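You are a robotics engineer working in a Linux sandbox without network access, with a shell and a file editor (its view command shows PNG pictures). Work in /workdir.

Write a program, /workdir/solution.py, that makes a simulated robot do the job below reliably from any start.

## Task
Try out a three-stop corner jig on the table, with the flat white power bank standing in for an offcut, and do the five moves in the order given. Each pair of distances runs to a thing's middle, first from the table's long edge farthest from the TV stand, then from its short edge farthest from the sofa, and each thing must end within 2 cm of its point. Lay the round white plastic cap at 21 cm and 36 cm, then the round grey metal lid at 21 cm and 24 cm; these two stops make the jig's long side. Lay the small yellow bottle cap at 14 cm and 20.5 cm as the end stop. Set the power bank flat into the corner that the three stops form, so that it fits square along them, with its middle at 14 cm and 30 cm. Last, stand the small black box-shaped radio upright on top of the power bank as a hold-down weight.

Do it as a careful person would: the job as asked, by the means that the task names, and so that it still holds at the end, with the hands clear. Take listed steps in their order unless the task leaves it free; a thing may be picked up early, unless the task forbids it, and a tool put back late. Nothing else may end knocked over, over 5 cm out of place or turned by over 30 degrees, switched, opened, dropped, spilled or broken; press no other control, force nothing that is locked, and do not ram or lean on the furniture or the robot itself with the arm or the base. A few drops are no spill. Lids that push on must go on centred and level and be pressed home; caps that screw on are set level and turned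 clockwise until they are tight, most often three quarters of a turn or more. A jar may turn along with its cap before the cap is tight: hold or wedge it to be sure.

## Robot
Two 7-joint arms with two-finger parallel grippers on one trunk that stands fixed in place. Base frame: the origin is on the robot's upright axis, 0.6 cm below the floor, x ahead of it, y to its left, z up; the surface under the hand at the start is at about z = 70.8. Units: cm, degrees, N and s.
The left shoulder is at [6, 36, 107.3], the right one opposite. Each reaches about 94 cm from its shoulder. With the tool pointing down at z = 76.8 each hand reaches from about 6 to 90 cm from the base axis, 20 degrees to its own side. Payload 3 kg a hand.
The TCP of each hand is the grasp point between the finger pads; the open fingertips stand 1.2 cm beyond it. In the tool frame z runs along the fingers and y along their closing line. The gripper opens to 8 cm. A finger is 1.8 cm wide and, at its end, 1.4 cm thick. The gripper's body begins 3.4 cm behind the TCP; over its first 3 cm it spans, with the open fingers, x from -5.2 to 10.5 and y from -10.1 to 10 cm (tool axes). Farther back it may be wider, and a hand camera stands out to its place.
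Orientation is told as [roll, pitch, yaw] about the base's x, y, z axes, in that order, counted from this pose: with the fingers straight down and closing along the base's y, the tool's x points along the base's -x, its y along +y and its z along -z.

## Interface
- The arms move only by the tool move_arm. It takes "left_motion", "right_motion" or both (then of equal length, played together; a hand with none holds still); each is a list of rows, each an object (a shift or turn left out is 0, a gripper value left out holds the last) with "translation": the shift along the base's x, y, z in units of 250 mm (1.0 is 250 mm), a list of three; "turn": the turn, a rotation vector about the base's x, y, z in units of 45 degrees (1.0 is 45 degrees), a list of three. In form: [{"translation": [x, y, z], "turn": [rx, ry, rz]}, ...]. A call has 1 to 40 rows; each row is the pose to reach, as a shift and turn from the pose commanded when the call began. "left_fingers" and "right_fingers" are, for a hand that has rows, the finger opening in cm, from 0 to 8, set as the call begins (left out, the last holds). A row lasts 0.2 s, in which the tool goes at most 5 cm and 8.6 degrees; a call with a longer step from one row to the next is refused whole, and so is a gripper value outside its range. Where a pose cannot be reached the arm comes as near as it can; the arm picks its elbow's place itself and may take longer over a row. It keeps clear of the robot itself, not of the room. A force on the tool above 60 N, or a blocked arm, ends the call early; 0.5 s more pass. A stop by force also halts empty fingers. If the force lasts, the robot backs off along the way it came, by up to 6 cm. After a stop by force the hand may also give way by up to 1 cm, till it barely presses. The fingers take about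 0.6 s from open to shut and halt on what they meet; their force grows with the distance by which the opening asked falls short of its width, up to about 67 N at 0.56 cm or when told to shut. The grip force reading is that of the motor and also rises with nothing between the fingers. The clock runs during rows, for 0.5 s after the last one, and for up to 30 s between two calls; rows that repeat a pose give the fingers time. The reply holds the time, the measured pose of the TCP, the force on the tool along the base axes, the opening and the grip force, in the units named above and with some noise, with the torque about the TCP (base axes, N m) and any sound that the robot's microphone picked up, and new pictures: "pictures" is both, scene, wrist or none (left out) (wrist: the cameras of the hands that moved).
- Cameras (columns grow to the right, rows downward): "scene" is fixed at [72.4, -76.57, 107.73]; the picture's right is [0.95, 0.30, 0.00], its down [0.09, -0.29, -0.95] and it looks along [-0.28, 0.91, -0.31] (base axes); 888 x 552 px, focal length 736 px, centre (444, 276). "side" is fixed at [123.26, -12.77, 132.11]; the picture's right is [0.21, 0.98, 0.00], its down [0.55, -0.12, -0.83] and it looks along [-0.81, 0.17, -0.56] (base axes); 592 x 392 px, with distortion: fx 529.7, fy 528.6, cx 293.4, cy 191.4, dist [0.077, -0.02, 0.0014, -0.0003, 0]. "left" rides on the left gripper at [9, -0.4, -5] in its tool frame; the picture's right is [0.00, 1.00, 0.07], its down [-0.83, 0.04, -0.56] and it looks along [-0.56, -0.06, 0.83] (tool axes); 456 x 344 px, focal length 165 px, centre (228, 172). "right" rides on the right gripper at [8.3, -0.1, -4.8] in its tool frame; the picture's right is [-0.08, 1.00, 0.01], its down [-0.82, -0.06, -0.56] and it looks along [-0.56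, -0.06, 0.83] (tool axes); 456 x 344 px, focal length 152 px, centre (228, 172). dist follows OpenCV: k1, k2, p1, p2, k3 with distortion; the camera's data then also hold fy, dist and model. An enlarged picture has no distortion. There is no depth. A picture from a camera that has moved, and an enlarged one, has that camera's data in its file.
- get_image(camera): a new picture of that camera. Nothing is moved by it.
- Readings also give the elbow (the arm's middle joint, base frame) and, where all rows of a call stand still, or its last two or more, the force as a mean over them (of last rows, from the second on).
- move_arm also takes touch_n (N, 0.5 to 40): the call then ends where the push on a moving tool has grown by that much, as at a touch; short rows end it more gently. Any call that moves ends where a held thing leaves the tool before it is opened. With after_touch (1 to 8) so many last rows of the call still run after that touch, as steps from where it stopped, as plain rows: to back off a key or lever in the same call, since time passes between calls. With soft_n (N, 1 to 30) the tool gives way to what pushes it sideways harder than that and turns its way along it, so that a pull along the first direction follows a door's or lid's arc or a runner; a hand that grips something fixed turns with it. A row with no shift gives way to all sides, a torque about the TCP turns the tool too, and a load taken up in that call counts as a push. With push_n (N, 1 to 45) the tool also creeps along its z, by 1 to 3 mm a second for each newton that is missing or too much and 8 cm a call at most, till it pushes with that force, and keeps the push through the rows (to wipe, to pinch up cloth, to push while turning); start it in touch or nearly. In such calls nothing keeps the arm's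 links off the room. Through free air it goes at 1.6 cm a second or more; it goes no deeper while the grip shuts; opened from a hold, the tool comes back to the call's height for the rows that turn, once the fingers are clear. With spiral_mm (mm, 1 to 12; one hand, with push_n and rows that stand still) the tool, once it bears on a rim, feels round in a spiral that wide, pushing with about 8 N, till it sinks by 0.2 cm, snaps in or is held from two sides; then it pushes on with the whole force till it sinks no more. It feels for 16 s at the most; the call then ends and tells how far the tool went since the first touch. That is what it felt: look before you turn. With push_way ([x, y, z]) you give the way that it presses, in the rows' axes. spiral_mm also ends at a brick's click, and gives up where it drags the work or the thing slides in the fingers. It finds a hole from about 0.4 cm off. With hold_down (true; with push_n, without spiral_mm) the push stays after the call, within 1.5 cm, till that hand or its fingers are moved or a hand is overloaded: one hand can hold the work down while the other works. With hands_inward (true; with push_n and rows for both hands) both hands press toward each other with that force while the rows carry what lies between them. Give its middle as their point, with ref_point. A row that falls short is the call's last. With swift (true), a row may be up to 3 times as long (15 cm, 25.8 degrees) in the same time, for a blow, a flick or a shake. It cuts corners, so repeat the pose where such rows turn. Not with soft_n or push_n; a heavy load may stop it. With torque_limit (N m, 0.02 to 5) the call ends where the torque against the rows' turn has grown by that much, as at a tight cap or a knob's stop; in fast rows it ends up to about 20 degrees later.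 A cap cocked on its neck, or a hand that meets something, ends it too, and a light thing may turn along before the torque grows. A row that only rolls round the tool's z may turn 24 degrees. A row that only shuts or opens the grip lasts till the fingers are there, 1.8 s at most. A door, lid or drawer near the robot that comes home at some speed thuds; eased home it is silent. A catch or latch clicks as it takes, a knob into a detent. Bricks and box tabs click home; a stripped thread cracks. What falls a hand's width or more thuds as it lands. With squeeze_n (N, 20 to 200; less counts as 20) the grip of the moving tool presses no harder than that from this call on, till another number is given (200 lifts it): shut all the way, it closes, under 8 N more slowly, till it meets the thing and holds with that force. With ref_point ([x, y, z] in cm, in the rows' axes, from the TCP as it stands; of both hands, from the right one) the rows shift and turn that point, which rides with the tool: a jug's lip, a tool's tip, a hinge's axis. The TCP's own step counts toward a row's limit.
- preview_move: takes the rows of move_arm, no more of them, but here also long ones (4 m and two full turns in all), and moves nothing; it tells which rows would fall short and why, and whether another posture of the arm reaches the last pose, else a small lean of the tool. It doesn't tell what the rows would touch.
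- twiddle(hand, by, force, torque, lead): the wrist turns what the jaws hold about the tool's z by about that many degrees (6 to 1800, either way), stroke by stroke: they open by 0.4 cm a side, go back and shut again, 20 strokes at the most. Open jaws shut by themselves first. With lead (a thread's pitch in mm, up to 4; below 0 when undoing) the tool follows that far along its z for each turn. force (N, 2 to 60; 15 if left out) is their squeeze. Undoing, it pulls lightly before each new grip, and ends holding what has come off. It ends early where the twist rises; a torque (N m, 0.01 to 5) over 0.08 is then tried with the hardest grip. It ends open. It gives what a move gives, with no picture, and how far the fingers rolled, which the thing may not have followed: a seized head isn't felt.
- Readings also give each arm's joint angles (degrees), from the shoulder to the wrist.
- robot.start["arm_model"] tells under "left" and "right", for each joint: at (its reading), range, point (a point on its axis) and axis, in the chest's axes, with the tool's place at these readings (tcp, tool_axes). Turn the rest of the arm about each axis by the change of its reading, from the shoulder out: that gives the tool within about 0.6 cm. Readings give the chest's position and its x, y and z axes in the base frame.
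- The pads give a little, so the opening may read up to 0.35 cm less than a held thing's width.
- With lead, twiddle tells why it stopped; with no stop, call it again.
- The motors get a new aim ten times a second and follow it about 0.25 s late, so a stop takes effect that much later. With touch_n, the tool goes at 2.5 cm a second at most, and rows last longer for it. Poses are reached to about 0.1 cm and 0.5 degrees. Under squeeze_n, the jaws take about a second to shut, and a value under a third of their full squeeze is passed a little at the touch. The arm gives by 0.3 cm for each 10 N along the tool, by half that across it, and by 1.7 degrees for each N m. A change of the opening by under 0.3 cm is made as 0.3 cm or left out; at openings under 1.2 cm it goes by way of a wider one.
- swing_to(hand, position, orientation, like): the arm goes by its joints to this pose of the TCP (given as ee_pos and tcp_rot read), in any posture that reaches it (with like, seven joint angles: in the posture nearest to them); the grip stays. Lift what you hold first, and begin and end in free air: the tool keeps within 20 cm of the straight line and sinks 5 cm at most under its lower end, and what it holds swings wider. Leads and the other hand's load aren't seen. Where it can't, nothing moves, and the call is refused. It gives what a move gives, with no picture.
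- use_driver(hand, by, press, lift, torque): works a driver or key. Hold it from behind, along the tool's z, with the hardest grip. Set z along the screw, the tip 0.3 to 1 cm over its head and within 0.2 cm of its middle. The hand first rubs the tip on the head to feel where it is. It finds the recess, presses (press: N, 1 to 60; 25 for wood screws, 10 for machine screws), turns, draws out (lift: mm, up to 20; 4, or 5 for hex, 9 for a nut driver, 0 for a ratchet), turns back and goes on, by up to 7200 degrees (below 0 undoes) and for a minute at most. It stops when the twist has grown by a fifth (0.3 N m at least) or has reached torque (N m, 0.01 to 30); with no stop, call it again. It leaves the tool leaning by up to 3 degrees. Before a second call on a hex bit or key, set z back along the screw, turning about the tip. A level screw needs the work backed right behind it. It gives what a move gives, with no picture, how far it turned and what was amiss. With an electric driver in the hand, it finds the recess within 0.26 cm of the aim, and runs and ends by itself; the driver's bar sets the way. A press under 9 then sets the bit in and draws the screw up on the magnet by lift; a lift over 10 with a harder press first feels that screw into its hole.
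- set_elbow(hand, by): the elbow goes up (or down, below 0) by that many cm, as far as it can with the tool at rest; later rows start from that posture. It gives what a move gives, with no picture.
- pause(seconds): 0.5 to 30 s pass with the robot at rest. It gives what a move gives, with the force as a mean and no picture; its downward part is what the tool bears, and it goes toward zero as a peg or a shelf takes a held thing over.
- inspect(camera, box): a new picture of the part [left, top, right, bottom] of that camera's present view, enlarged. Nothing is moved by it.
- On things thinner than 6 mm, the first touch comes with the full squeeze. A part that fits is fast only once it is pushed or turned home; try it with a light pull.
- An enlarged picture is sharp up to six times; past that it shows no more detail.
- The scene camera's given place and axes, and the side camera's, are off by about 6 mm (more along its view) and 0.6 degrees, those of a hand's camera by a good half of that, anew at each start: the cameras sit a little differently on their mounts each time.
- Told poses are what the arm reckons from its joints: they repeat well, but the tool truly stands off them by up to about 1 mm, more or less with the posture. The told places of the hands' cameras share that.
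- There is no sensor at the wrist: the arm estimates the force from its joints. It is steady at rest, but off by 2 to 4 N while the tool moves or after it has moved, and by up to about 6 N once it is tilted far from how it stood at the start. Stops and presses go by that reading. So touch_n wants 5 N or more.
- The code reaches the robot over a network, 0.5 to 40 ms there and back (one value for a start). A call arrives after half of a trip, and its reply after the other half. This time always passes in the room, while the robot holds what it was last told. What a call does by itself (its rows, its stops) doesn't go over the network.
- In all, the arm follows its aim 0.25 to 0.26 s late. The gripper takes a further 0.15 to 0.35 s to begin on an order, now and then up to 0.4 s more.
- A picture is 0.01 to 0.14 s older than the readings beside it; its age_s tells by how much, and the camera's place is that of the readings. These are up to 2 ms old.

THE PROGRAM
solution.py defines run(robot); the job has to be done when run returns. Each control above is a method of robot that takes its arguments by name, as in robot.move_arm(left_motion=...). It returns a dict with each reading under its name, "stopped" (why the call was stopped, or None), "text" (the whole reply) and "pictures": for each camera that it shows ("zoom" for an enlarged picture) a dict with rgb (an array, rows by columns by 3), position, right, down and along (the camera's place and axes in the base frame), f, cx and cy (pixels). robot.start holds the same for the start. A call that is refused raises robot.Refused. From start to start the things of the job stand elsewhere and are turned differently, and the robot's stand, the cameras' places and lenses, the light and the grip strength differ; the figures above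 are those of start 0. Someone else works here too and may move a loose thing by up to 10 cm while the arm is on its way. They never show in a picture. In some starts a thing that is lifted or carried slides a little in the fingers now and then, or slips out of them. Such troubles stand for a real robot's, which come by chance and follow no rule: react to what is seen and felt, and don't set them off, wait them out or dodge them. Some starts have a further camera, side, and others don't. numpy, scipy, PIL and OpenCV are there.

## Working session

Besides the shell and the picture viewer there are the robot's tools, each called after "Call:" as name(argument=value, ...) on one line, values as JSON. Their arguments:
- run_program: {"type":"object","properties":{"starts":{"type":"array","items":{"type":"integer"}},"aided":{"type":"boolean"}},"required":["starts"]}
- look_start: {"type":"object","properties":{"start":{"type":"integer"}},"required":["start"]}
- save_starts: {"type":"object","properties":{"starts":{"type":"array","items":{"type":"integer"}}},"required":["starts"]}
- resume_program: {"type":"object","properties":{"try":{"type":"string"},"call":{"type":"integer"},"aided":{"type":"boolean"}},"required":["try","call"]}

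Start 0 reads:
time: 0.0
left_ee_pos: [54.09, 17.03, 96.18]
left_tcp_rot: [0.0, 0.0, 0.0]
left_ft_force: [0.0, 0.0, 0.0]
left_torque: [0.0, 0.0, 0.0]
left_grip_width: 8.0
left_gripper_force: 0.0
left_joint angles: [16.5, 3.3, 5.0, 132.1, -0.4, 44.7, 21.9]
left_elbow: [15.39, 32.5, 138.38]
right_ee_pos: [47.63, -25.55, 100.03]
right_tcp_rot: [0.0, 0.1, 0.0]
right_ft_force: [0.0, 0.0, 0.0]
right_torque: [0.0, 0.0, 0.0]
right_grip_width: 8.0
right_gripper_force: 0.1
right_joint angles: [6.4, -14.9, 7.7, 146.2, 2.6, 48.7, 12.1]
right_elbow: [5.62, -34.91, 139.89]
chest position: [0.02, 0.01, 107.31]
chest axes: [[1.0, -0.0003, 0.0], [0.0003, 1.0, 0.0], [0.0, 0.0, 1.0]]
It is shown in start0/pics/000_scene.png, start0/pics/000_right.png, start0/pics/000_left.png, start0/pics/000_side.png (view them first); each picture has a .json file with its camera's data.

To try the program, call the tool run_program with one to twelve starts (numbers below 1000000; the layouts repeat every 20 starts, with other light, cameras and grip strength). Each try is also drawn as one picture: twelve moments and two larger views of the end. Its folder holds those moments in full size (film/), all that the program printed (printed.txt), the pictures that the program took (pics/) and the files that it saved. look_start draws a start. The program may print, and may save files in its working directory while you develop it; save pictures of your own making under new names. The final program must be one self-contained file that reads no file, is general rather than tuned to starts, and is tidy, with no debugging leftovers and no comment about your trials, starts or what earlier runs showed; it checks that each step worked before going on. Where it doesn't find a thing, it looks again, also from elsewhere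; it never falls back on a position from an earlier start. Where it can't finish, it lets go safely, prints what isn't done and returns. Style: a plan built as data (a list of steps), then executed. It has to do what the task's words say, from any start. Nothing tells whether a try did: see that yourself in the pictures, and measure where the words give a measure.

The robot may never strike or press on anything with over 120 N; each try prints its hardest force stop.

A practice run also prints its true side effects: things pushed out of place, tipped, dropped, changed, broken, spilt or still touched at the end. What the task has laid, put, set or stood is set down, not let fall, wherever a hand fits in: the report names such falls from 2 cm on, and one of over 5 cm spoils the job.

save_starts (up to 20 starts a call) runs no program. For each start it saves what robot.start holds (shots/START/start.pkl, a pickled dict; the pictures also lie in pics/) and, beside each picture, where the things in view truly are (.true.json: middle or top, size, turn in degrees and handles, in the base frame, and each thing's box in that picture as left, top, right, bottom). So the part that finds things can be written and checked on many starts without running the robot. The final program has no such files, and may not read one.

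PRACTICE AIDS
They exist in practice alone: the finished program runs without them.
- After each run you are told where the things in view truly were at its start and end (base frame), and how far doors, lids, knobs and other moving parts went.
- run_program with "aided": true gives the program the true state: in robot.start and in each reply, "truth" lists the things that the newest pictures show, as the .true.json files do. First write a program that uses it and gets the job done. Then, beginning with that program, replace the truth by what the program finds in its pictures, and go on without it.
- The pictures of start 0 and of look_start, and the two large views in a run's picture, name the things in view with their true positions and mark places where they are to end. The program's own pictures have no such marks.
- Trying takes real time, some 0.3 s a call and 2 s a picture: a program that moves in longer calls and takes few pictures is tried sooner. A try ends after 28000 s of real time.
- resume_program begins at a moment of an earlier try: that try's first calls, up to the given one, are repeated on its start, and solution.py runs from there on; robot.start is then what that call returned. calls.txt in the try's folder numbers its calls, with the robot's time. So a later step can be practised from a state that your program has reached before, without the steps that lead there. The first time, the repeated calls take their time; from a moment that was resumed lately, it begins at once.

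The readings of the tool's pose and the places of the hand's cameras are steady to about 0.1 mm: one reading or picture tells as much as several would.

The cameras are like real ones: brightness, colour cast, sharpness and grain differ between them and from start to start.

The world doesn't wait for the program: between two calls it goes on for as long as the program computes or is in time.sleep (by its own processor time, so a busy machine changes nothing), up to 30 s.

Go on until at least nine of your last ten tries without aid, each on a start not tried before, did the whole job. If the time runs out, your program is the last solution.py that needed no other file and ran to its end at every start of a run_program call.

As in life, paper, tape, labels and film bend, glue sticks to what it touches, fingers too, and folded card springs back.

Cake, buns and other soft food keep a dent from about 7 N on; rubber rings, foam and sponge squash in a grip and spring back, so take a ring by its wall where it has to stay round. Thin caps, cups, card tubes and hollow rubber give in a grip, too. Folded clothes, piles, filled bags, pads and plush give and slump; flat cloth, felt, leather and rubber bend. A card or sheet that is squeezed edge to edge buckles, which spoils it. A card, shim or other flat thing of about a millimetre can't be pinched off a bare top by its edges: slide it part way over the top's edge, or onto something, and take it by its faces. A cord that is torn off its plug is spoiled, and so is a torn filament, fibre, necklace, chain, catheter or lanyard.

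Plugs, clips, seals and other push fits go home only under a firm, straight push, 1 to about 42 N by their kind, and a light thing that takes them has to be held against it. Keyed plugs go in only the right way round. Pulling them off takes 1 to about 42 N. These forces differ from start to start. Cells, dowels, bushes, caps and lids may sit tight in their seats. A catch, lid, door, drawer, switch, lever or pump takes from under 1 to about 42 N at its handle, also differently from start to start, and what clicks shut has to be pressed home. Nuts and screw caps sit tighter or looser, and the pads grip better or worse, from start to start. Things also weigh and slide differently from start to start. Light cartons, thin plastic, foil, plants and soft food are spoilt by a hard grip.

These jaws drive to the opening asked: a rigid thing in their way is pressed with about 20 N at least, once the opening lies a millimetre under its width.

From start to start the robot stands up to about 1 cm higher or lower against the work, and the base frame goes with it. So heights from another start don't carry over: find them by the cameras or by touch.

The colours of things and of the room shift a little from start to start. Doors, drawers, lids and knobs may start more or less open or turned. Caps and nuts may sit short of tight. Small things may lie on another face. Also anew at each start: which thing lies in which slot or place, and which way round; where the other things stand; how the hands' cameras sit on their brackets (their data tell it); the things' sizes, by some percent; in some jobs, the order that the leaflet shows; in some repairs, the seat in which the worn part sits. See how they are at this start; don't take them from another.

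```bash
cd /workdir; ls -laR . | head -60; cat start0/pics/*.json; nproc; python3 -c "import cv2, scipy, numpy; print(cv2.__version__, scipy.__version__, numpy.__version__)"; pip list 2>/dev/null
```

```text
.:
total 16
drwxr-xr-x  4 agent agent 4096 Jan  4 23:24 .
drwxr-xr-x 22 root  root  4096 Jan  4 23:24 ..
drwxr-xr-x  2 agent agent 4096 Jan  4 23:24 pics
drwxr-xr-x  3 agent agent 4096 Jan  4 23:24 start0

./pics:
total 8
drwxr-xr-x 2 agent agent 4096 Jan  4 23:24 .
drwxr-xr-x 4 agent agent 4096 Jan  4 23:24 ..

./start0:
total 12
drwxr-xr-x 3 agent agent 4096 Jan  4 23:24 .
drwxr-xr-x 4 agent agent 4096 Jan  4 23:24 ..
drwxr-xr-x 2 agent agent 4096 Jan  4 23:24 pics

./start0/pics:
total 1280
drwxr-xr-x 2 agent agent   4096 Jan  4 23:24 .
drwxr-xr-x 3 agent agent   4096 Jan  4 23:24 ..
-rw-r--r-- 1 agent agent    196 Jan  1  1970 000_left.json
-rw-r--r-- 1 agent agent 190811 Jan  1  1970 000_left.png
-rw-r--r-- 1 agent agent    196 Jan  1  1970 000_right.json
-rw-r--r-- 1 agent agent 237307 Jan  1  1970 000_right.png
-rw-r--r-- 1 agent agent    195 Jan  1  1970 000_scene.json
-rw-r--r-- 1 agent agent 571639 Jan  1  1970 000_scene.png
-rw-r--r-- 1 agent agent    272 Jan  1  1970 000_side.json
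-rw-r--r-- 1 agent agent 279190 Jan  1  1970 000_side.png
{"position": [45.0, 16.51, 101.18], "right": [0.0013, 0.9978, -0.0663], "down": [0.8276, 0.0361, 0.5601], "along": [0.5613, -0.0557, -0.8258], "f": 164.7, "cx": 228.0, "cy": 172.0, "age_s": 0.015}{"position": [39.29, -25.78, 104.73], "right": [0.082, 0.9966, -0.0102], "down": [0.8244, -0.062, 0.5626], "along": [0.5601, -0.0546, -0.8266], "f": 151.8, "cx": 228.0, "cy": 172.0, "age_s": 0.05}{"position": [72.4, -76.57, 107.73], "right": [0.9545, 0.2982, 0.0], "down": [0.0915, -0.2929, -0.9517], "along": [-0.2838, 0.9084, -0.3069], "f": 735.9, "cx": 444.0, "cy": 276.0, "age_s": 0.073}{"position": [123.26, -12.77, 132.11], "right": [0.2079, 0.9782, 0.0], "down": [0.548, -0.1165, -0.8283], "along": [-0.8102, 0.1722, -0.5603], "f": 529.7, "cx": 293.4, "cy": 191.4, "fy": 528.6, "dist": [0.077, -0.02, 0.0014, -0.0003, 0], "model": "radial", "age_s": 0.089}2
4.12.0 1.16.1 2.3.5
```

View /workdir/start0/pics/000_scene.png

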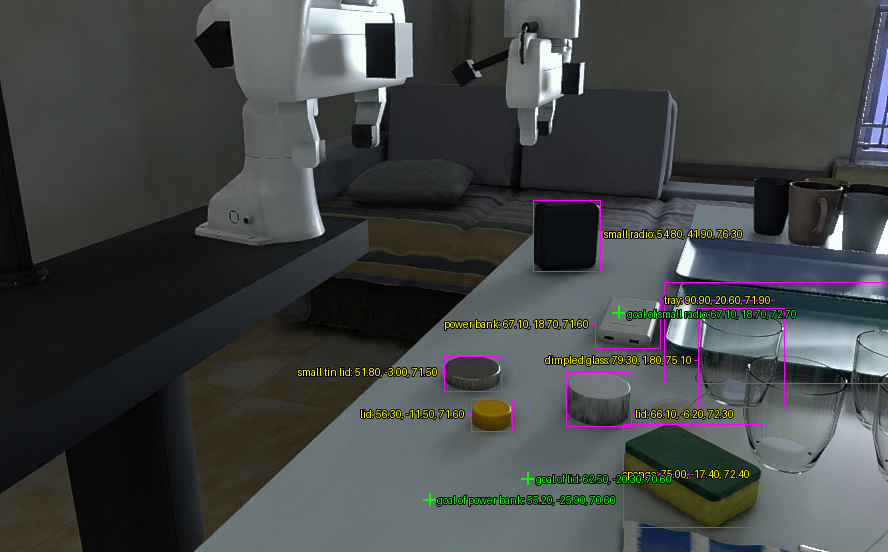

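View /workdir/start0/pics/000_right.png

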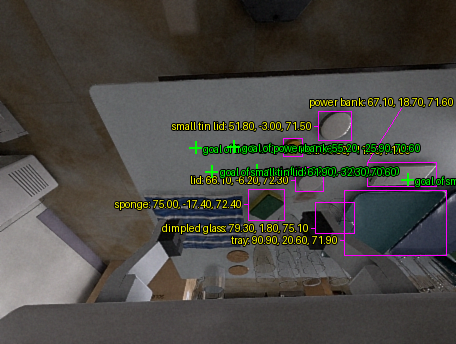

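View /workdir/start0/pics/000_left.png

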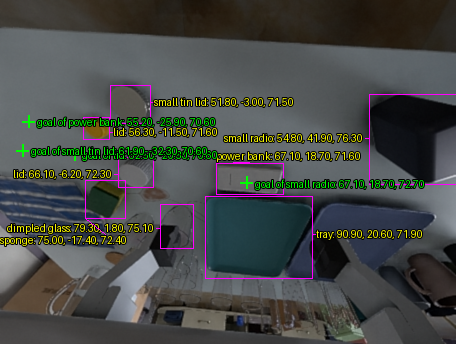

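View /workdir/start0/pics/000_side.png

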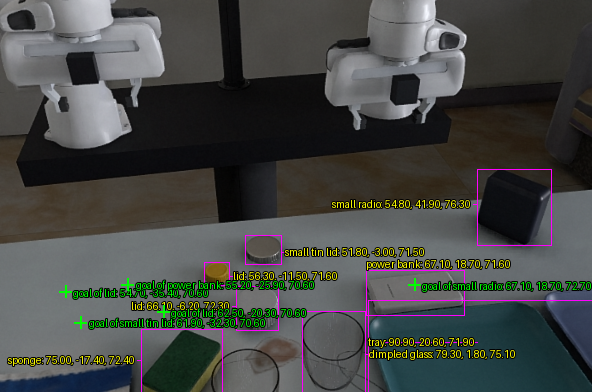

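Call:
save_starts(starts=[0,1,2,3,4,5,6,7,8,9,10,11,12,13,14,15,16,17,18,19])

```text
shots/0: start.pkl, pics/000_scene.true.json, pics/000_right.true.json, pics/000_left.true.json, pics/000_side.true.json
shots/1: start.pkl, pics/000_scene.true.json, pics/000_right.true.json, pics/000_left.true.json, pics/000_side.true.json
shots/2: start.pkl, pics/000_scene.true.json, pics/000_right.true.json, pics/000_left.true.json, pics/000_side.true.json
shots/3: start.pkl, pics/000_scene.true.json, pics/000_right.true.json, pics/000_left.true.json, pics/000_side.true.json
shots/4: start.pkl, pics/000_scene.true.json, pics/000_right.true.json, pics/000_left.true.json, pics/000_side.true.json
shots/5: start.pkl, pics/000_scene.true.json, pics/000_right.true.json, pics/000_left.true.json, pics/000_side.true.json
shots/6: start.pkl, pics/000_scene.true.json, pics/000_right.true.json, pics/000_left.true.json, pics/000_side.true.json
shots/7: start.pkl, pics/000_scene.true.json, pics/000_right.true.json, pics/000_left.true.json, pics/000_side.true.json
shots/8: start.pkl, pics/000_scene.true.json, pics/000_right.true.json, pics/000_left.true.json, pics/000_side.true.json
shots/9: start.pkl, pics/000_scene.true.json, pics/000_right.true.json, pics/000_left.true.json, pics/000_side.true.json
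shots/10: start.pkl, pics/000_scene.true.json, pics/000_right.true.json, pics/000_left.true.json, pics/000_side.true.json
shots/11: start.pkl, pics/000_scene.true.json, pics/000_right.true.json, pics/000_left.true.json, pics/000_side.true.json
shots/12: start.pkl, pics/000_scene.true.json, pics/000_right.true.json, pics/000_left.true.json, pics/000_side.true.json
shots/13: start.pkl, pics/000_scene.true.json, pics/000_right.true.json, pics/000_left.true.json, pics/000_side.true.json
shots/14: start.pkl, pics/000_scene.true.json, pics/000_right.true.json, pics/000_left.true.json, pics/000_side.true.json
shots/15: start.pkl, pics/000_scene.true.json, pics/000_right.true.json, pics/000_left.true.json, pics/000_side.true.json
shots/16: start.pkl, pics/000_scene.true.json, pics/000_right.true.json, pics/000_left.true.json, pics/000_side.true.json
shots/17: start.pkl, pics/000_scene.true.json, pics/000_right.true.json, pics/000_left.true.json, pics/000_side.true.json
shots/18: start.pkl, pics/000_scene.true.json, pics/000_right.true.json, pics/000_left.true.json, pics/000_side.true.json
shots/19: start.pkl, pics/000_scene.true.json, pics/000_right.true.json, pics/000_left.true.json, pics/000_side.true.json
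```

```bash
cd /workdir; ls shots/0 shots/0/pics; for c in scene right left side; do cat shots/0/pics/000_$c.true.json; echo; done; python3 -c "
import pickle
s=pickle.load(open('shots/0/start.pkl','rb'))
for k,v in s.items():
    if k=='pictures':
        for c,p in v.items(): print(c,{a:(b if a!='rgb' else b.shape) for a,b in p.items()})
    else: print(k,repr(v))
"
```

```text
shots/0:
pics
start.pkl

shots/0/pics:
000_left.json
000_left.png
000_left.true.json
000_right.json
000_right.png
000_right.true.json
000_scene.json
000_scene.png
000_scene.true.json
000_side.json
000_side.png
000_side.true.json
{"time_s": 0.0, "things": [{"name": "lid", "centre": [66.1, -6.2, 72.3], "size": [6.2, 6.2, 3.0], "yaw": -150.0, "tilt": 0, "foot_top_z": [70.8, 73.8], "box": [566, 372, 631, 426]}, {"name": "table", "top": [87.9, 4.9, 70.8], "size": [124.1, 91.0], "yaw": -93.0}, {"name": "small tin lid", "centre": [51.8, -3.0, 71.5], "size": [6.2, 6.2, 1.4], "yaw": -50.0, "tilt": 0, "foot_top_z": [70.8, 72.2], "box": [444, 356, 501, 391]}, {"name": "lid", "centre": [56.3, -11.5, 71.6], "size": [4.1, 4.1, 1.5], "yaw": -60.0, "tilt": 0, "foot_top_z": [70.8, 72.3], "box": [471, 399, 512, 431]}, {"name": "power bank", "centre": [67.1, 18.7, 71.6], "size": [6.8, 14.0, 1.6], "yaw": -3.0, "tilt": 0, "foot_top_z": [70.8, 72.4], "box": [595, 297, 660, 348]}, {"name": "small radio", "centre": [54.8, 41.9, 76.3], "size": [10.0, 5.0, 11.0], "yaw": -147.0, "tilt": 0, "foot_top_z": [70.8, 81.8], "box": [533, 200, 600, 271]}, {"name": "dimpled glass", "centre": [79.3, 1.8, 75.1], "size": [8.0, 7.8, 8.5], "yaw": -119.0, "tilt": 0, "foot_top_z": [70.8, 79.3], "box": [698, 308, 784, 407]}, {"name": "sponge", "centre": [75.0, -17.4, 72.4], "corners": [[80.4, -17.8, 72.5], [73.3, -12.3, 71.1], [69.6, -17.1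, 72.5], [76.7, -22.5, 73.7]], "top_z": 74.0, "box": [623, 424, 761, 527]}, {"name": "tray", "centre": [90.9, 20.6, 71.9], "size": [26.0, 37.0, 2.1], "yaw": -94.0, "tilt": 0, "foot_top_z": [70.8, 72.9], "box": [664, 282, 888, 383]}]}
{"time_s": 0.0, "things": [{"name": "lid", "centre": [66.1, -6.2, 72.3], "size": [6.2, 6.2, 3.0], "yaw": -150.0, "tilt": 0, "foot_top_z": [70.8, 73.8], "box": [295, 167, 323, 191]}, {"name": "table", "top": [87.9, 4.9, 70.8], "size": [124.1, 91.0], "yaw": -93.0}, {"name": "small tin lid", "centre": [51.8, -3.0, 71.5], "size": [6.2, 6.2, 1.4], "yaw": -50.0, "tilt": 0, "foot_top_z": [70.8, 72.2], "box": [318, 111, 351, 140]}, {"name": "lid", "centre": [56.3, -11.5, 71.6], "size": [4.1, 4.1, 1.5], "yaw": -60.0, "tilt": 0, "foot_top_z": [70.8, 72.3], "box": [283, 138, 302, 156]}, {"name": "power bank", "centre": [67.1, 18.7, 71.6], "size": [6.8, 14.0, 1.6], "yaw": -3.0, "tilt": 0, "foot_top_z": [70.8, 72.4], "box": [367, 162, 436, 186]}, {"name": "small radio", "centre": [54.8, 41.9, 76.3], "size": [10.0, 5.0, 11.0], "yaw": -147.0, "tilt": 0, "foot_top_z": [70.8, 81.8]}, {"name": "dimpled glass", "centre": [79.3, 1.8, 75.1], "size": [8.0, 7.8, 8.5], "yaw": -119.0, "tilt": 0, "foot_top_z": [70.8, 79.3], "box": [315, 202, 354, 233]}, {"name": "sponge", "centre": [75.0, -17.4, 72.4], "corners": [[80.4, -17.8, 72.5], [73.3, -12.3, 71.1], [69.6, -17.1, 72.5], [76.7, -22.5, 73.7]], "top_z": 74.0, "box": [248, 189, 284, 220]}, {"name": "tray", "centre": [90.9, 20.6, 71.9], "size": [26.0, 37.0, 2.1], "yaw": -94.0, "tilt": 0, "foot_top_z": [70.8, 72.9], "box": [344, 190, 446, 255]}]}
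{"time_s": 0.0, "things": [{"name": "lid", "centre": [66.1, -6.2, 72.3], "size": [6.2, 6.2, 3.0], "yaw": -150.0, "tilt": 0, "foot_top_z": [70.8, 73.8], "box": [118, 157, 153, 187]}, {"name": "table", "top": [87.9, 4.9, 70.8], "size": [124.1, 91.0], "yaw": -93.0}, {"name": "small tin lid", "centre": [51.8, -3.0, 71.5], "size": [6.2, 6.2, 1.4], "yaw": -50.0, "tilt": 0, "foot_top_z": [70.8, 72.2], "box": [110, 85, 150, 123]}, {"name": "lid", "centre": [56.3, -11.5, 71.6], "size": [4.1, 4.1, 1.5], "yaw": -60.0, "tilt": 0, "foot_top_z": [70.8, 72.3], "box": [83, 117, 109, 139]}, {"name": "power bank", "centre": [67.1, 18.7, 71.6], "size": [6.8, 14.0, 1.6], "yaw": -3.0, "tilt": 0, "foot_top_z": [70.8, 72.4], "box": [216, 163, 283, 194]}, {"name": "small radio", "centre": [54.8, 41.9, 76.3], "size": [10.0, 5.0, 11.0], "yaw": -147.0, "tilt": 0, "foot_top_z": [70.8, 81.8], "box": [369, 94, 456, 184]}, {"name": "dimpled glass", "centre": [79.3, 1.8, 75.1], "size": [8.0, 7.8, 8.5], "yaw": -119.0, "tilt": 0, "foot_top_z": [70.8, 79.3], "box": [160, 204, 193, 248]}, {"name": "sponge", "centre": [75.0, -17.4, 72.4], "corners": [[80.4, -17.8, 72.5], [73.3, -12.3, 71.1], [69.6, -17.1, 72.5], [76.7, -22.5, 73.7]], "top_z": 74.0, "box": [85, 180, 125, 218]}, {"name": "tray", "centre": [90.9, 20.6, 71.9], "size": [26.0, 37.0, 2.1], "yaw": -94.0, "tilt": 0, "foot_top_z": [70.8, 72.9], "box": [205, 196, 312, 278]}]}
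{"time_s": 0.0, "things": [{"name": "lid", "centre": [66.1, -6.2, 72.3], "size": [6.2, 6.2, 3.0], "yaw": -150.0, "tilt": 0, "foot_top_z": [70.8, 73.8], "box": [236, 286, 278, 330]}, {"name": "table", "top": [87.9, 4.9, 70.8], "size": [124.1, 91.0], "yaw": -93.0}, {"name": "small tin lid", "centre": [51.8, -3.0, 71.5], "size": [6.2, 6.2, 1.4], "yaw": -50.0, "tilt": 0, "foot_top_z": [70.8, 72.2], "box": [245, 235, 281, 264]}, {"name": "lid", "centre": [56.3, -11.5, 71.6], "size": [4.1, 4.1, 1.5], "yaw": -60.0, "tilt": 0, "foot_top_z": [70.8, 72.3], "box": [204, 262, 229, 285]}, {"name": "power bank", "centre": [67.1, 18.7, 71.6], "size": [6.8, 14.0, 1.6], "yaw": -3.0, "tilt": 0, "foot_top_z": [70.8, 72.4], "box": [366, 270, 464, 315]}, {"name": "small radio", "centre": [54.8, 41.9, 76.3], "size": [10.0, 5.0, 11.0], "yaw": -147.0, "tilt": 0, "foot_top_z": [70.8, 81.8], "box": [477, 169, 551, 245]}, {"name": "dimpled glass", "centre": [79.3, 1.8, 75.1], "size": [8.0, 7.8, 8.5], "yaw": -119.0, "tilt": 0, "foot_top_z": [70.8, 79.3], "box": [302, 311, 365, 393]}, {"name": "sponge", "centre": [75.0, -17.4, 72.4], "corners": [[80.4, -17.8, 72.5], [73.3, -12.3, 71.1], [69.6, -17.1, 72.5], [76.7, -22.5, 73.7]], "top_z": 74.0, "box": [141, 329, 222, 395]}, {"name": "tray", "centre": [90.9, 20.6, 71.9], "size": [26.0, 37.0, 2.1], "yaw": -94.0, "tilt": 0, "foot_top_z": [70.8, 72.9], "box": [368, 300, 601, 398]}]}
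stopped None
text 'time: 0.0\nleft_ee_pos: [54.09, 17.03, 96.18]\nleft_tcp_rot: [0.0, 0.0, 0.0]\nleft_ft_force: [0.0, 0.0, 0.0]\nleft_torque: [0.0, 0.0, 0.0]\nleft_grip_width: 8.0\nleft_gripper_force: 0.0\nleft_joint angles: [16.5, 3.3, 5.0, 132.1, -0.4, 44.7, 21.9]\nleft_elbow: [15.39, 32.5, 138.38]\nright_ee_pos: [47.63, -25.55, 100.03]\nright_tcp_rot: [0.0, 0.1, 0.0]\nright_ft_force: [0.0, 0.0, 0.0]\nright_torque: [0.0, 0.0, 0.0]\nright_grip_width: 8.0\nright_gripper_force: 0.1\nright_joint angles: [6.4, -14.9, 7.7, 146.2, 2.6, 48.7, 12.1]\nright_elbow: [5.62, -34.91, 139.89]\nchest position: [0.02, 0.01, 107.31]\nchest axes: [[1.0, -0.0003, 0.0], [0.0003, 1.0, 0.0], [0.0, 0.0, 1.0]]'
time 0.0
left_ee_pos [54.09, 17.03, 96.18]
left_tcp_rot [0.0, 0.0, 0.0]
left_ft_force [0.0, 0.0, 0.0]
left_torque [0.0, 0.0, 0.0]
left_grip_width 8.0
left_gripper_force 0.0
left_joint angles [16.5, 3.3, 5.0, 132.1, -0.4, 44.7, 21.9]
left_elbow [15.39, 32.5, 138.38]
right_ee_pos [47.63, -25.55, 100.03]
right_tcp_rot [0.0, 0.1, 0.0]
right_ft_force [0.0, 0.0, 0.0]
right_torque [0.0, 0.0, 0.0]
right_grip_width 8.0
right_gripper_force 0.1
right_joint angles [6.4, -14.9, 7.7, 146.2, 2.6, 48.7, 12.1]
right_elbow [5.62, -34.91, 139.89]
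chest position [0.02, 0.01, 107.31]
chest axes [[1.0, -0.0003, 0.0], [0.0003, 1.0, 0.0], [0.0, 0.0, 1.0]]
scene {'position': array([ 72.4 , -76.57, 107.73]), 'right': array([0.9545, 0.2982, 0.    ]), 'down': array([ 0.0915, -0.2929, -0.9517]), 'along': array([-0.2838,  0.9084, -0.3069]), 'f': 735.9, 'cx': 444.0, 'cy': 276.0, 'age_s': 0.073, 'rgb': (552, 888, 3)}
right {'position': array([ 39.29, -25.78, 104.73]), 'right': array([ 0.082 ,  0.9966, -0.0102]), 'down': array([ 0.8244, -0.062 ,  0.5626]), 'along': array([ 0.5601, -0.0546, -0.8266]), 'f': 151.8, 'cx': 228.0, 'cy': 172.0, 'age_s': 0.05, 'rgb': (344, 456, 3)}
left {'position': array([ 45.  ,  16.51, 101.18]), 'right': array([ 0.0013,  0.9978, -0.0663]), 'down': array([0.8276, 0.0361, 0.5601]), 'along': array([ 0.5613, -0.0557, -0.8258]), 'f': 164.7, 'cx': 228.0, 'cy': 172.0, 'age_s': 0.015, 'rgb': (344, 456, 3)}
side {'position': array([123.26, -12.77, 132.11]), 'right': array([0.2079, 0.9782, 0.    ]), 'down': array([ 0.548 , -0.1165, -0.8283]), 'along': array([-0.8102,  0.1722, -0.5603]), 'f': 529.7, 'cx': 293.4, 'cy': 191.4, 'fy': 528.6, 'dist': array([ 0.077 , -0.02  ,  0.0014, -0.0003,  0.    ]), 'model': 'radial', 'age_s': 0.089, 'rgb': (392, 592, 3)}
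arm_model {'left': {'at': [16.52, 3.27, 5.03, 132.08, -0.42, 44.66, 21.88], 'range': [[-164.0, 164.0], [-99.0, 99.0], [-164.0, 164.0], [6.0, 174.0], [-164.0, 164.0], [-33.0, 179.0], [-209.0, 119.0]], 'point': [[6.0, 36.0, 0.0], [6.0, 36.0, 0.0], [7.73, 35.49, 31.55], [15.39, 32.46, 31.08], [45.91, 20.29, 9.57], [45.91, 20.29, 9.57], [54.08, 17.02, -1.13]], 'axis': [[0.0, 0.0, -1.0], [0.2844, 0.9587, 0.0], [-0.0547, 0.0162, -0.9984], [0.3673, 0.9301, -0.005], [-0.6525, 0.2615, 0.7113], [0.372, 0.9282, 0.0001], [-0.0001, -0.0001, 1.0]], 'slides': [False, False, False, False, False, False, False], 'tcp': [54.08, 17.02, -11.13], 'tool_axes': [[-1.0, -0.0006, -0.0001], [-0.0006, 1.0, 0.0001], [0.0001, 0.0001, -1.0]]}, 'right': {'at': [6.38, -14.93, 7.71, 146.23, 2.63, 48.67, 12.07], 'range': [[-164.0, 164.0], [-99.0, 99.0], [-164.0, 164.0], [6.0, 174.0], [-164.0, 164.0], [-33.0, 179.0], [-209.0, 119.0]], 'point': [[6.0, -36.0, 0.0], [6.0, -36.0, 0.0], [-2.09, -36.91, 30.53], [5.64, -34.93, 32.64], [39.05, -27.38, 13.43], [39.05, -27.38, 13.43], [47.64, -25.54, 2.71]], 'axis': [[0.0, 0.0, 1.0], [-0.1112, 0.9938, 0.0], [-0.256, -0.0286, 0.9663], [-0.239, 0.9704, -0.0346], [0.7334, 0.1571, -0.6614], [-0.2096, 0.9778, -0.0002], [-0.0011, -0.0004, -1.0]], 'slides': [False, False, False, False, False, False, False], 'tcp': [47.63, -25.55, -7.29], 'tool_axes': [[-1.0, -0.0005, 0.0011], [-0.0005, 1.0, -0.0004], [-0.0011, -0.0004, -1.0]]}}
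```

```bash
cd /workdir; cat > summ.py <<'E'
import json,pickle,glob,numpy as np,sys
def truth(s):
    T={}
    for f in sorted(glob.glob(f'shots/{s}/pics/*.true.json')):
        for t in json.load(open(f))['things']:
            n=t['name']
            if n=='lid': n='white' if t['size'][0]>5 else 'yellow'
            T.setdefault(n,t)
    return T
if __name__=='__main__':
  for s in map(int,sys.argv[1:]):
    T=truth(s); st=pickle.load(open(f'shots/{s}/start.pkl','rb'))
    t=T['table'];a=np.radians(t['yaw']);u=np.array([np.cos(a),np.sin(a)]);v=np.array([-u[1],u[0]])
    c=np.array(t['top'][:2])+u*t['size'][0]/2-v*t['size'][1]/2
    print('==',s,t,'corner',c.round(1),list(st['pictures']),st['left_ee_pos'],st['right_ee_pos'],st['pictures']['scene']['position'],st['pictures']['scene']['along'])
    for n,t in T.items():
        if n!='table': print('   ',n,t.get('centre'),t.get('size'),t.get('yaw'),t.get('tilt'))
E
python3 summ.py $(seq 0 19)
```

```text
== 0 {'name': 'table', 'top': [87.9, 4.9, 70.8], 'size': [124.1, 91.0], 'yaw': -93.0} corner [ 39.2 -54.7] ['scene', 'right', 'left', 'side'] [54.09, 17.03, 96.18] [47.63, -25.55, 100.03] [ 72.4  -76.57 107.73] [-0.2838  0.9084 -0.3069]
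    white [66.1, -6.2, 72.3] [6.2, 6.2, 3.0] -150.0 0
    small tin lid [51.8, -3.0, 71.5] [6.2, 6.2, 1.4] -50.0 0
    yellow [56.3, -11.5, 71.6] [4.1, 4.1, 1.5] -60.0 0
    power bank [67.1, 18.7, 71.6] [6.8, 14.0, 1.6] -3.0 0
    small radio [54.8, 41.9, 76.3] [10.0, 5.0, 11.0] -147.0 0
    dimpled glass [79.3, 1.8, 75.1] [8.0, 7.8, 8.5] -119.0 0
    sponge [75.0, -17.4, 72.4] None None None
    tray [90.9, 20.6, 71.9] [26.0, 37.0, 2.1] -94.0 0
== 1 {'name': 'table', 'top': [86.9, 6.3, 70.4], 'size': [124.1, 91.0], 'yaw': -95.0} corner [ 36.2 -51.5] ['scene', 'right', 'left', 'side'] [56.01, 16.15, 103.82] [57.16, -29.08, 99.89] [112.23  45.76 106.46] [-0.793  -0.5385 -0.2848]
    white [64.3, -3.1, 71.9] [6.2, 6.2, 3.0] -75.0 0
    small tin lid [51.7, -0.9, 71.1] [6.2, 6.2, 1.4] -109.0 0
    yellow [53.3, -9.5, 71.1] [4.1, 4.1, 1.5] -101.0 0
    power bank [59.7, 24.0, 71.2] [6.8, 14.0, 1.6] -19.0 0
    small radio [45.3, 23.4, 75.9] [10.0, 5.0, 11.0] -64.0 0
    sponge [73.4, -16.4, 72.0] None None None
    dish cloth [82.1, -38.4, 70.5] None None None
    dimpled glass [81.6, -8.4, 74.7] [8.0, 7.8, 8.5] -80.0 0
    teaspoon [87.9, -22.3, 71.1] [14.0, 2.9, 1.4] -6.0 0
== 2 {'name': 'table', 'top': [81.5, 7.3, 70.2], 'size': [124.1, 91.0], 'yaw': -89.0} corner [ 37.1 -55.5] ['scene', 'right', 'left', 'side'] [47.88, 7.61, 104.33] [43.23, -33.26, 99.48] [ 97.91 -60.17 101.7 ] [-0.6875  0.6928 -0.2177]
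    white [59.0, -6.7, 71.7] [6.2, 6.2, 3.0] -45.0 0
    small tin lid [47.6, -3.6, 70.9] [6.2, 6.2, 1.4] -95.0 0
    yellow [52.0, -13.9, 71.0] [4.1, 4.1, 1.5] -134.0 0
    power bank [59.4, 6.8, 71.0] [6.8, 14.0, 1.6] 12.0 0
    small radio [55.7, 24.8, 75.7] [10.0, 5.0, 11.0] 56.0 0
    dimpled glass [74.8, 2.2, 74.5] [8.0, 7.8, 8.5] -83.0 0
    sponge [69.4, -17.9, 71.8] None None None
== 3 {'name': 'table', 'top': [77.6, 15.0, 69.8], 'size': [124.1, 91.0], 'yaw': -88.0} corner [ 34.3 -48.6] ['scene', 'right', 'left', 'side'] [59.41, 20.23, 99.81] [53.34, -27.84, 98.73] [103.63 -44.49 100.66] [-0.7812  0.5876 -0.2108]
    white [55.8, 1.3, 71.3] [6.2, 6.2, 3.0] -134.0 0
    small tin lid [42.3, 3.9, 70.5] [6.2, 6.2, 1.4] -110.0 0
    yellow [47.4, -6.2, 70.5] [4.1, 4.1, 1.5] -53.0 0
    power bank [48.0, 36.1, 70.6] [6.8, 14.0, 1.6] 10.0 0
    small radio [45.7, 14.2, 75.3] [10.0, 5.0, 11.0] -113.0 0
    dimpled glass [69.8, 10.8, 74.0] [8.0, 7.8, 8.5] -80.0 0
    sponge [67.5, -9.8, 71.4] None None None
    tray [79.3, 30.9, 70.8] [26.0, 37.0, 2.1] -89.0 0
    dish cloth [77.9, -29.9, 69.9] None None None
    teaspoon [81.9, -13.2, 70.5] [14.0, 2.9, 1.4] 1.0 0
== 4 {'name': 'table', 'top': [81.4, 0.2, 69.8], 'size': [124.1, 91.0], 'yaw': -95.0} corner [ 30.7 -57.6] ['scene', 'right', 'left', 'side'] [50.17, 14.77, 102.1] [52.57, -38.41, 100.52] [121.67  11.37 112.65] [-0.9039 -0.2004 -0.378 ]
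    white [59.4, -9.4, 71.3] [6.2, 6.2, 3.0] -44.0 0
    small tin lid [46.5, -8.1, 70.5] [6.2, 6.2, 1.4] -52.0 0
    yellow [49.5, -16.2, 70.5] [4.1, 4.1, 1.5] -50.0 0
    power bank [61.4, 20.8, 70.6] [6.8, 14.0, 1.6] -10.0 0
    small radio [52.2, 6.5, 75.3] [10.0, 5.0, 11.0] 107.0 0
    sponge [68.3, -23.2, 71.4] None None None
    dish cloth [76.2, -44.5, 69.9] None None None
    dimpled glass [73.5, -4.7, 74.1] [8.0, 7.8, 8.5] -133.0 0
    teaspoon [82.2, -28.4, 70.5] [14.0, 2.9, 1.4] -6.0 0
== 5 {'name': 'table', 'top': [85.6, 9.3, 70.0], 'size': [124.1, 91.0], 'yaw': -91.0} corner [ 39.  -51.9] ['scene', 'right', 'left', 'side'] [65.42, 18.74, 95.2] [57.63, -34.51, 103.28] [ 27.36  95.28 112.88] [ 0.2004 -0.9183 -0.3414]
    white [64.3, -4.0, 71.5] [6.2, 6.2, 3.0] -148.0 0
    small tin lid [49.6, -0.3, 70.7] [6.2, 6.2, 1.4] -134.0 0
    yellow [55.7, -9.2, 70.7] [4.1, 4.1, 1.5] -140.0 0
    power bank [62.2, 15.0, 70.8] [6.8, 14.0, 1.6] 1.0 0
    small radio [52.0, 46.8, 75.5] [10.0, 5.0, 11.0] 70.0 0
    dimpled glass [76.2, 5.0, 74.2] [8.0, 7.8, 8.5] -139.0 0
    tray [87.9, 25.1, 71.0] [26.0, 37.0, 2.1] -91.0 0
    sponge [74.1, -13.9, 71.6] None None None
    dish cloth [84.1, -35.7, 70.1] None None None
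== 6 {'name': 'table', 'top': [79.5, 11.0, 69.9], 'size': [124.1, 91.0], 'yaw': -90.0} corner [ 34. -51.] ['scene', 'right', 'left', 'side'] [53.67, 26.64, 100.6] [54.94, -18.24, 102.4] [ 70.08  80.5  117.91] [-0.4194 -0.7931 -0.4417]
    white [56.5, -2.3, 71.4] [6.2, 6.2, 3.0] -67.0 0
    small tin lid [43.8, 1.6, 70.6] [6.2, 6.2, 1.4] -44.0 0
    yellow [47.8, -9.5, 70.6] [4.1, 4.1, 1.5] -49.0 0
    power bank [37.3, 28.7, 70.7] [6.8, 14.0, 1.6] 1.0 0
    small radio [49.3, 40.9, 75.4] [10.0, 5.0, 11.0] 24.0 0
    sponge [68.7, -13.5, 71.5] None None None
    dimpled glass [70.4, -3.5, 74.1] [8.0, 7.8, 8.5] -38.0 0
    tray [81.6, 26.9, 70.9] [26.0, 37.0, 2.1] -90.0 0
    dish cloth [78.6, -34.0, 69.9] None None None
    teaspoon [83.0, -17.3, 70.6] [14.0, 2.9, 1.4] -1.0 0
== 7 {'name': 'table', 'top': [79.7, 6.7, 69.8], 'size': [124.1, 91.0], 'yaw': -91.0} corner [ 33.1 -54.5] ['scene', 'right', 'left', 'side'] [65.72, 12.71, 97.19] [44.16, -32.56, 102.79] [ 75.67  77.77 105.37] [-0.4083 -0.8795 -0.2446]
    white [56.8, -6.9, 71.3] [6.2, 6.2, 3.0] -34.0 0
    small tin lid [44.2, -4.2, 70.5] [6.2, 6.2, 1.4] -62.0 0
    yellow [49.6, -12.5, 70.6] [4.1, 4.1, 1.5] -41.0 0
    power bank [45.3, 8.3, 70.6] [6.8, 14.0, 1.6] -4.0 0
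    small radio [53.4, 34.3, 75.3] [10.0, 5.0, 11.0] -51.0 0
    dimpled glass [69.8, 3.1, 74.1] [8.0, 7.8, 8.5] -135.0 0
    tray [82.0, 22.5, 70.9] [26.0, 37.0, 2.1] -91.0 0
    sponge [68.7, -17.8, 71.5] None None None
== 8 {'name': 'table', 'top': [80.6, 4.8, 70.2], 'size': [124.1, 91.0], 'yaw': -92.0} corner [ 33.  -55.6] ['scene', 'right', 'left', 'side'] [67.64, 13.32, 98.77] [45.08, -32.42, 98.78] [ 73.94 -74.86 104.69] [-0.3977  0.8767 -0.2705]
    white [58.0, -8.4, 71.7] [6.2, 6.2, 3.0] -38.0 0
    small tin lid [45.2, -5.7, 70.9] [6.2, 6.2, 1.4] -145.0 0
    yellow [47.6, -13.9, 70.9] [4.1, 4.1, 1.5] -101.0 0
    power bank [43.3, 11.7, 71.0] [6.8, 14.0, 1.6] 12.0 0
    small radio [43.5, 28.5, 75.7] [10.0, 5.0, 11.0] 169.0 0
    dimpled glass [76.0, 0.7, 74.4] [8.0, 7.8, 8.5] -102.0 0
    tray [83.2, 20.6, 71.2] [26.0, 37.0, 2.1] -92.0 0
    sponge [69.0, -19.3, 71.8] None None None
    dish cloth [78.2, -40.1, 70.2] None None None
    short glass [104.9, 16.4, 74.8] [7.6, 7.4, 9.2] -77.0 0
== 9 {'name': 'table', 'top': [87.8, 4.6, 69.9], 'size': [124.1, 91.0], 'yaw': -96.0} corner [ 36.1 -52.4] ['scene', 'right', 'left', 'side'] [51.92, 14.16, 99.98] [61.44, -23.83, 97.13] [ 17.43  86.17 114.97] [ 0.381  -0.8465 -0.3718]
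    white [64.6, -4.1, 71.4] [6.2, 6.2, 3.0] -79.0 0
    small tin lid [50.7, -1.9, 70.6] [6.2, 6.2, 1.4] -142.0 0
    yellow [55.4, -12.6, 70.6] [4.1, 4.1, 1.5] -50.0 0
    power bank [55.3, 25.1, 70.7] [6.8, 14.0, 1.6] -17.0 0
    small radio [60.8, 43.4, 75.4] [10.0, 5.0, 11.0] -151.0 0
    sponge [73.9, -16.5, 71.5] None None None
    dimpled glass [82.2, -9.9, 74.1] [8.0, 7.8, 8.5] -81.0 0
    dish cloth [82.1, -40.0, 69.9] None None None
    teaspoon [88.2, -23.9, 70.6] [14.0, 2.9, 1.4] -7.0 0
== 10 {'name': 'table', 'top': [79.5, 18.9, 69.3], 'size': [124.1, 91.0], 'yaw': -83.0} corner [ 41.9 -48.2] ['scene', 'right', 'left', 'side'] [47.05, 25.53, 98.86] [62.54, -24.87, 102.14] [ 81.04  80.5  120.25] [-0.4851 -0.7516 -0.4469]
    white [60.3, 4.0, 70.8] [6.2, 6.2, 3.0] -139.0 0
    small tin lid [45.0, 5.5, 70.0] [6.2, 6.2, 1.4] -56.0 0
    yellow [50.0, -4.8, 70.1] [4.1, 4.1, 1.5] -40.0 0
    power bank [52.1, 27.5, 70.1] [6.8, 14.0, 1.6] -12.0 0
    small radio [35.6, 41.6, 74.8] [10.0, 5.0, 11.0] -31.0 0
    sponge [71.7, -6.7, 70.9] None None None
    dimpled glass [72.8, 14.2, 73.6] [8.0, 7.8, 8.5] -73.0 0
    dish cloth [83.9, -25.9, 69.4] None None None
    teaspoon [86.3, -8.8, 70.0] [14.0, 2.9, 1.4] 6.0 0
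    tray [79.8, 34.9, 70.4] [26.0, 37.0, 2.1] -84.0 0
== 11 {'name': 'table', 'top': [84.7, 16.9, 69.9], 'size': [124.1, 91.0], 'yaw': -86.0} corner [ 43.6 -48.2] ['scene', 'right', 'left', 'side'] [64.63, 24.38, 99.4] [51.4, -20.17, 93.67] [125.82  27.66 113.6 ] [-0.9095 -0.1953 -0.3669]
    white [62.9, 3.2, 71.4] [6.2, 6.2, 3.0] -138.0 0
    small tin lid [51.5, 3.1, 70.6] [6.2, 6.2, 1.4] -70.0 0
    yellow [56.2, -5.3, 70.7] [4.1, 4.1, 1.5] -136.0 0
    power bank [58.8, 24.8, 70.7] [6.8, 14.0, 1.6] 12.0 0
    small radio [45.4, 43.7, 75.4] [10.0, 5.0, 11.0] 99.0 0
    dimpled glass [76.0, 10.9, 74.2] [8.0, 7.8, 8.5] -114.0 0
    sponge [75.6, -8.3, 71.6] None None None
    tray [85.8, 32.8, 71.0] [26.0, 37.0, 2.1] -87.0 0
    dish cloth [86.8, -28.0, 70.0] None None None
== 12 {'name': 'table', 'top': [81.3, 11.4, 70.8], 'size': [124.1, 91.0], 'yaw': -87.0} corner [ 39.1 -52.9] ['scene', 'right', 'left', 'side'] [52.5, 14.4, 97.91] [54.85, -27.16, 98.59] [121.38  21.97 100.72] [-0.9617 -0.2162 -0.1688]
    white [58.9, -3.2, 72.3] [6.2, 6.2, 3.0] -130.0 0
    small tin lid [47.8, -1.8, 71.5] [6.2, 6.2, 1.4] -92.0 0
    yellow [50.3, -10.6, 71.5] [4.1, 4.1, 1.5] -105.0 0
    power bank [45.0, 11.0, 71.6] [6.8, 14.0, 1.6] 19.0 0
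    small radio [55.3, 33.4, 76.3] [10.0, 5.0, 11.0] -107.0 0
    sponge [71.6, -13.6, 72.4] None None None
    dimpled glass [77.0, 7.0, 75.0] [8.0, 7.8, 8.5] -97.0 0
    dish cloth [82.5, -33.5, 70.8] None None None
    tray [82.6, 27.4, 71.8] [26.0, 37.0, 2.1] -88.0 0
    teaspoon [86.1, -16.7, 71.5] [14.0, 2.9, 1.4] 2.0 0
== 13 {'name': 'table', 'top': [86.4, 13.4, 70.8], 'size': [124.1, 91.0], 'yaw': -86.0} corner [ 45.3 -51.7] ['scene', 'right', 'left', 'side'] [61.33, 23.67, 97.9] [58.18, -32.43, 100.88] [ -6.03 100.63 132.71] [ 0.4735 -0.7758 -0.417 ]
    white [64.0, -0.5, 72.3] [6.2, 6.2, 3.0] -108.0 0
    small tin lid [51.0, -0.3, 71.5] [6.2, 6.2, 1.4] -67.0 0
    yellow [55.7, -8.3, 71.5] [4.1, 4.1, 1.5] -41.0 0
    power bank [45.9, 29.6, 71.6] [6.8, 14.0, 1.6] 6.0 0
    small radio [62.8, 34.1, 76.3] [10.0, 5.0, 11.0] -97.0 0
    dimpled glass [80.5, 8.2, 75.0] [8.0, 7.8, 8.5] -95.0 0
    tray [87.4, 29.4, 71.8] [26.0, 37.0, 2.1] -87.0 0
    sponge [75.3, -7.8, 72.4] None None None
    dish cloth [88.3, -31.5, 70.8] None None None
== 14 {'name': 'table', 'top': [85.5, 11.1, 69.4], 'size': [124.1, 91.0], 'yaw': -92.0} corner [ 37.9 -49.3] ['scene', 'right', 'left', 'side'] [61.22, 28.88, 102.03] [57.93, -22.16, 99.2] [ 21.61 -74.44 102.45] [ 0.331   0.9136 -0.2362]
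    white [61.6, -0.5, 70.9] [6.2, 6.2, 3.0] -42.0 0
    small tin lid [49.9, 3.0, 70.1] [6.2, 6.2, 1.4] -104.0 0
    yellow [54.6, -6.3, 70.1] [4.1, 4.1, 1.5] -92.0 0
    power bank [63.7, 39.0, 70.2] [6.8, 14.0, 1.6] -4.0 0
    small radio [48.1, 16.7, 74.9] [10.0, 5.0, 11.0] 8.0 0
    sponge [72.6, -11.5, 71.0] None None None
    dimpled glass [78.3, -3.4, 73.7] [8.0, 7.8, 8.5] -83.0 0
    dish cloth [82.9, -33.8, 69.5] None None None
    tray [88.2, 26.9, 70.4] [26.0, 37.0, 2.1] -93.0 0
    teaspoon [88.0, -17.3, 70.1] [14.0, 2.9, 1.4] -3.0 0
== 15 {'name': 'table', 'top': [85.5, 0.1, 69.7], 'size': [124.1, 91.0], 'yaw': -95.0} corner [ 34.8 -57.7] ['scene', 'right', 'left', 'side'] [54.04, 12.0, 99.67] [46.85, -36.72, 101.22] [ 96.94 -61.04 118.35] [-0.6406  0.6241 -0.4474]
    white [62.3, -9.9, 71.2] [6.2, 6.2, 3.0] -90.0 0
    small tin lid [48.9, -7.3, 70.4] [6.2, 6.2, 1.4] -106.0 0
    yellow [51.5, -16.9, 70.5] [4.1, 4.1, 1.5] -44.0 0
    power bank [56.6, 9.8, 70.5] [6.8, 14.0, 1.6] -9.0 0
    small radio [48.0, 31.9, 75.2] [10.0, 5.0, 11.0] 40.0 0
    dimpled glass [77.7, -3.8, 74.0] [8.0, 7.8, 8.5] -113.0 0
    sponge [72.2, -21.6, 71.3] None None None
== 16 {'name': 'table', 'top': [84.1, 0.4, 70.9], 'size': [124.1, 91.0], 'yaw': -97.0} corner [ 31.4 -55.6] ['scene', 'right', 'left', 'side'] [60.43, 14.44, 97.06] [56.58, -36.29, 96.22] [117.15  29.83 102.3 ] [-0.8848 -0.4132 -0.2155]
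    white [59.6, -9.1, 72.4] [6.2, 6.2, 3.0] -149.0 0
    small tin lid [48.5, -6.8, 71.6] [6.2, 6.2, 1.4] -57.0 0
    yellow [51.7, -15.4, 71.7] [4.1, 4.1, 1.5] -69.0 0
    power bank [52.9, 21.4, 71.7] [6.8, 14.0, 1.6] -10.0 0
    small radio [45.2, 8.5, 76.4] [10.0, 5.0, 11.0] -101.0 0
    sponge [69.9, -22.5, 72.6] None None None
    dimpled glass [77.7, -2.6, 75.2] [8.0, 7.8, 8.5] -89.0 0
    dish cloth [78.0, -44.1, 71.0] None None None
    tray [88.0, 15.9, 72.0] [26.0, 37.0, 2.1] -97.0 0
    teaspoon [84.3, -28.1, 71.6] [14.0, 2.9, 1.4] -8.0 0
== 17 {'name': 'table', 'top': [84.2, 5.1, 70.7], 'size': [124.1, 91.0], 'yaw': -92.0} corner [ 36.6 -55.3] ['scene', 'right', 'left', 'side'] [52.66, 9.66, 104.77] [46.99, -26.75, 100.98] [104.94  48.96 109.91] [-0.747  -0.5856 -0.3147]
    white [62.3, -7.0, 72.2] [6.2, 6.2, 3.0] -98.0 0
    small tin lid [48.9, -3.1, 71.4] [6.2, 6.2, 1.4] -134.0 0
    yellow [51.8, -13.9, 71.5] [4.1, 4.1, 1.5] -64.0 0
    power bank [56.7, 13.7, 71.5] [6.8, 14.0, 1.6] 5.0 0
    small radio [45.3, 27.2, 76.2] [10.0, 5.0, 11.0] 91.0 0
    sponge [72.6, -19.1, 72.3] None None None
    dimpled glass [79.5, 1.0, 75.0] [8.0, 7.8, 8.5] -102.0 0
== 18 {'name': 'table', 'top': [77.1, 16.9, 69.7], 'size': [124.1, 91.0], 'yaw': -85.0} corner [ 37.2 -48.9] ['scene', 'right', 'left', 'side'] [51.17, 19.85, 98.37] [59.82, -23.16, 95.93] [149.17 -17.5  133.37] [-0.8842  0.2257 -0.4089]
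    white [55.3, 3.4, 71.2] [6.2, 6.2, 3.0] -144.0 0
    small tin lid [43.5, 2.2, 70.4] [6.2, 6.2, 1.4] -29.0 0
    yellow [48.0, -6.2, 70.5] [4.1, 4.1, 1.5] -122.0 0
    power bank [48.5, 14.8, 70.5] [6.8, 14.0, 1.6] 11.0 0
    small radio [41.2, 51.3, 75.2] [10.0, 5.0, 11.0] -121.0 0
    sponge [68.5, -8.4, 71.3] None None None
    dimpled glass [71.8, 12.1, 74.0] [8.0, 7.8, 8.5] -89.0 0
    dish cloth [80.1, -27.9, 69.8] None None None
    teaspoon [83.0, -11.0, 70.4] [14.0, 2.9, 1.4] 4.0 0
    tray [77.9, 32.9, 70.8] [26.0, 37.0, 2.1] -85.0 0
== 19 {'name': 'table', 'top': [79.5, -3.9, 70.8], 'size': [124.1, 91.0], 'yaw': -96.0} corner [ 27.8 -60.9] ['scene', 'right', 'left', 'side'] [48.01, 6.91, 100.36] [47.1, -38.87, 96.59] [ 81.23 -76.05 107.19] [-0.5144  0.807  -0.2901]
    white [56.0, -15.3, 72.3] [6.2, 6.2, 3.0] -74.0 0
    small tin lid [44.8, -10.4, 71.5] [6.2, 6.2, 1.4] -47.0 0
    yellow [45.7, -19.1, 71.5] [4.1, 4.1, 1.5] -41.0 0
    power bank [52.4, 5.0, 71.6] [6.8, 14.0, 1.6] -26.0 0
    small radio [37.9, 0.7, 76.3] [10.0, 5.0, 11.0] -141.0 0
    sponge [66.0, -27.0, 72.4] None None None
    dimpled glass [71.1, -6.6, 75.0] [8.0, 7.8, 8.5] -109.0 0
    dish cloth [73.5, -48.4, 70.8] None None None
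    teaspoon [79.7, -32.4, 71.5] [14.0, 2.9, 1.4] -7.0 0
```

```bash
cd /workdir; mkdir -p v; cat > mont.py <<'E'
import cv2,numpy as np,sys
def mont(files,out,cols,scale=1.0):
    ims=[cv2.imread(f) if isinstance(f,str) else f for f in files]
    ims=[cv2.resize(i,None,fx=scale,fy=scale,interpolation=cv2.INTER_AREA) for i in ims if i is not None]
    h=max(i.shape[0] for i in ims);w=max(i.shape[1] for i in ims)
    rows=(len(ims)+cols-1)//cols
    M=np.zeros((rows*h,cols*w,3),np.uint8)
    for k,i in enumerate(ims): M[k//cols*h:k//cols*h+i.shape[0],k%cols*w:k%cols*w+i.shape[1]]=i
    cv2.imwrite(out,M)
if __name__=='__main__': mont(sys.argv[4:],sys.argv[1],int(sys.argv[2]),float(sys.argv[3]))
E
python3 mont.py v/scene.png 4 0.5 $(for i in $(seq 0 19); do echo shots/$i/pics/000_scene.png; done)
python3 mont.py v/right.png 4 1 $(for i in $(seq 0 11); do echo shots/$i/pics/000_right.png; done)
```

```text
(no output)
```

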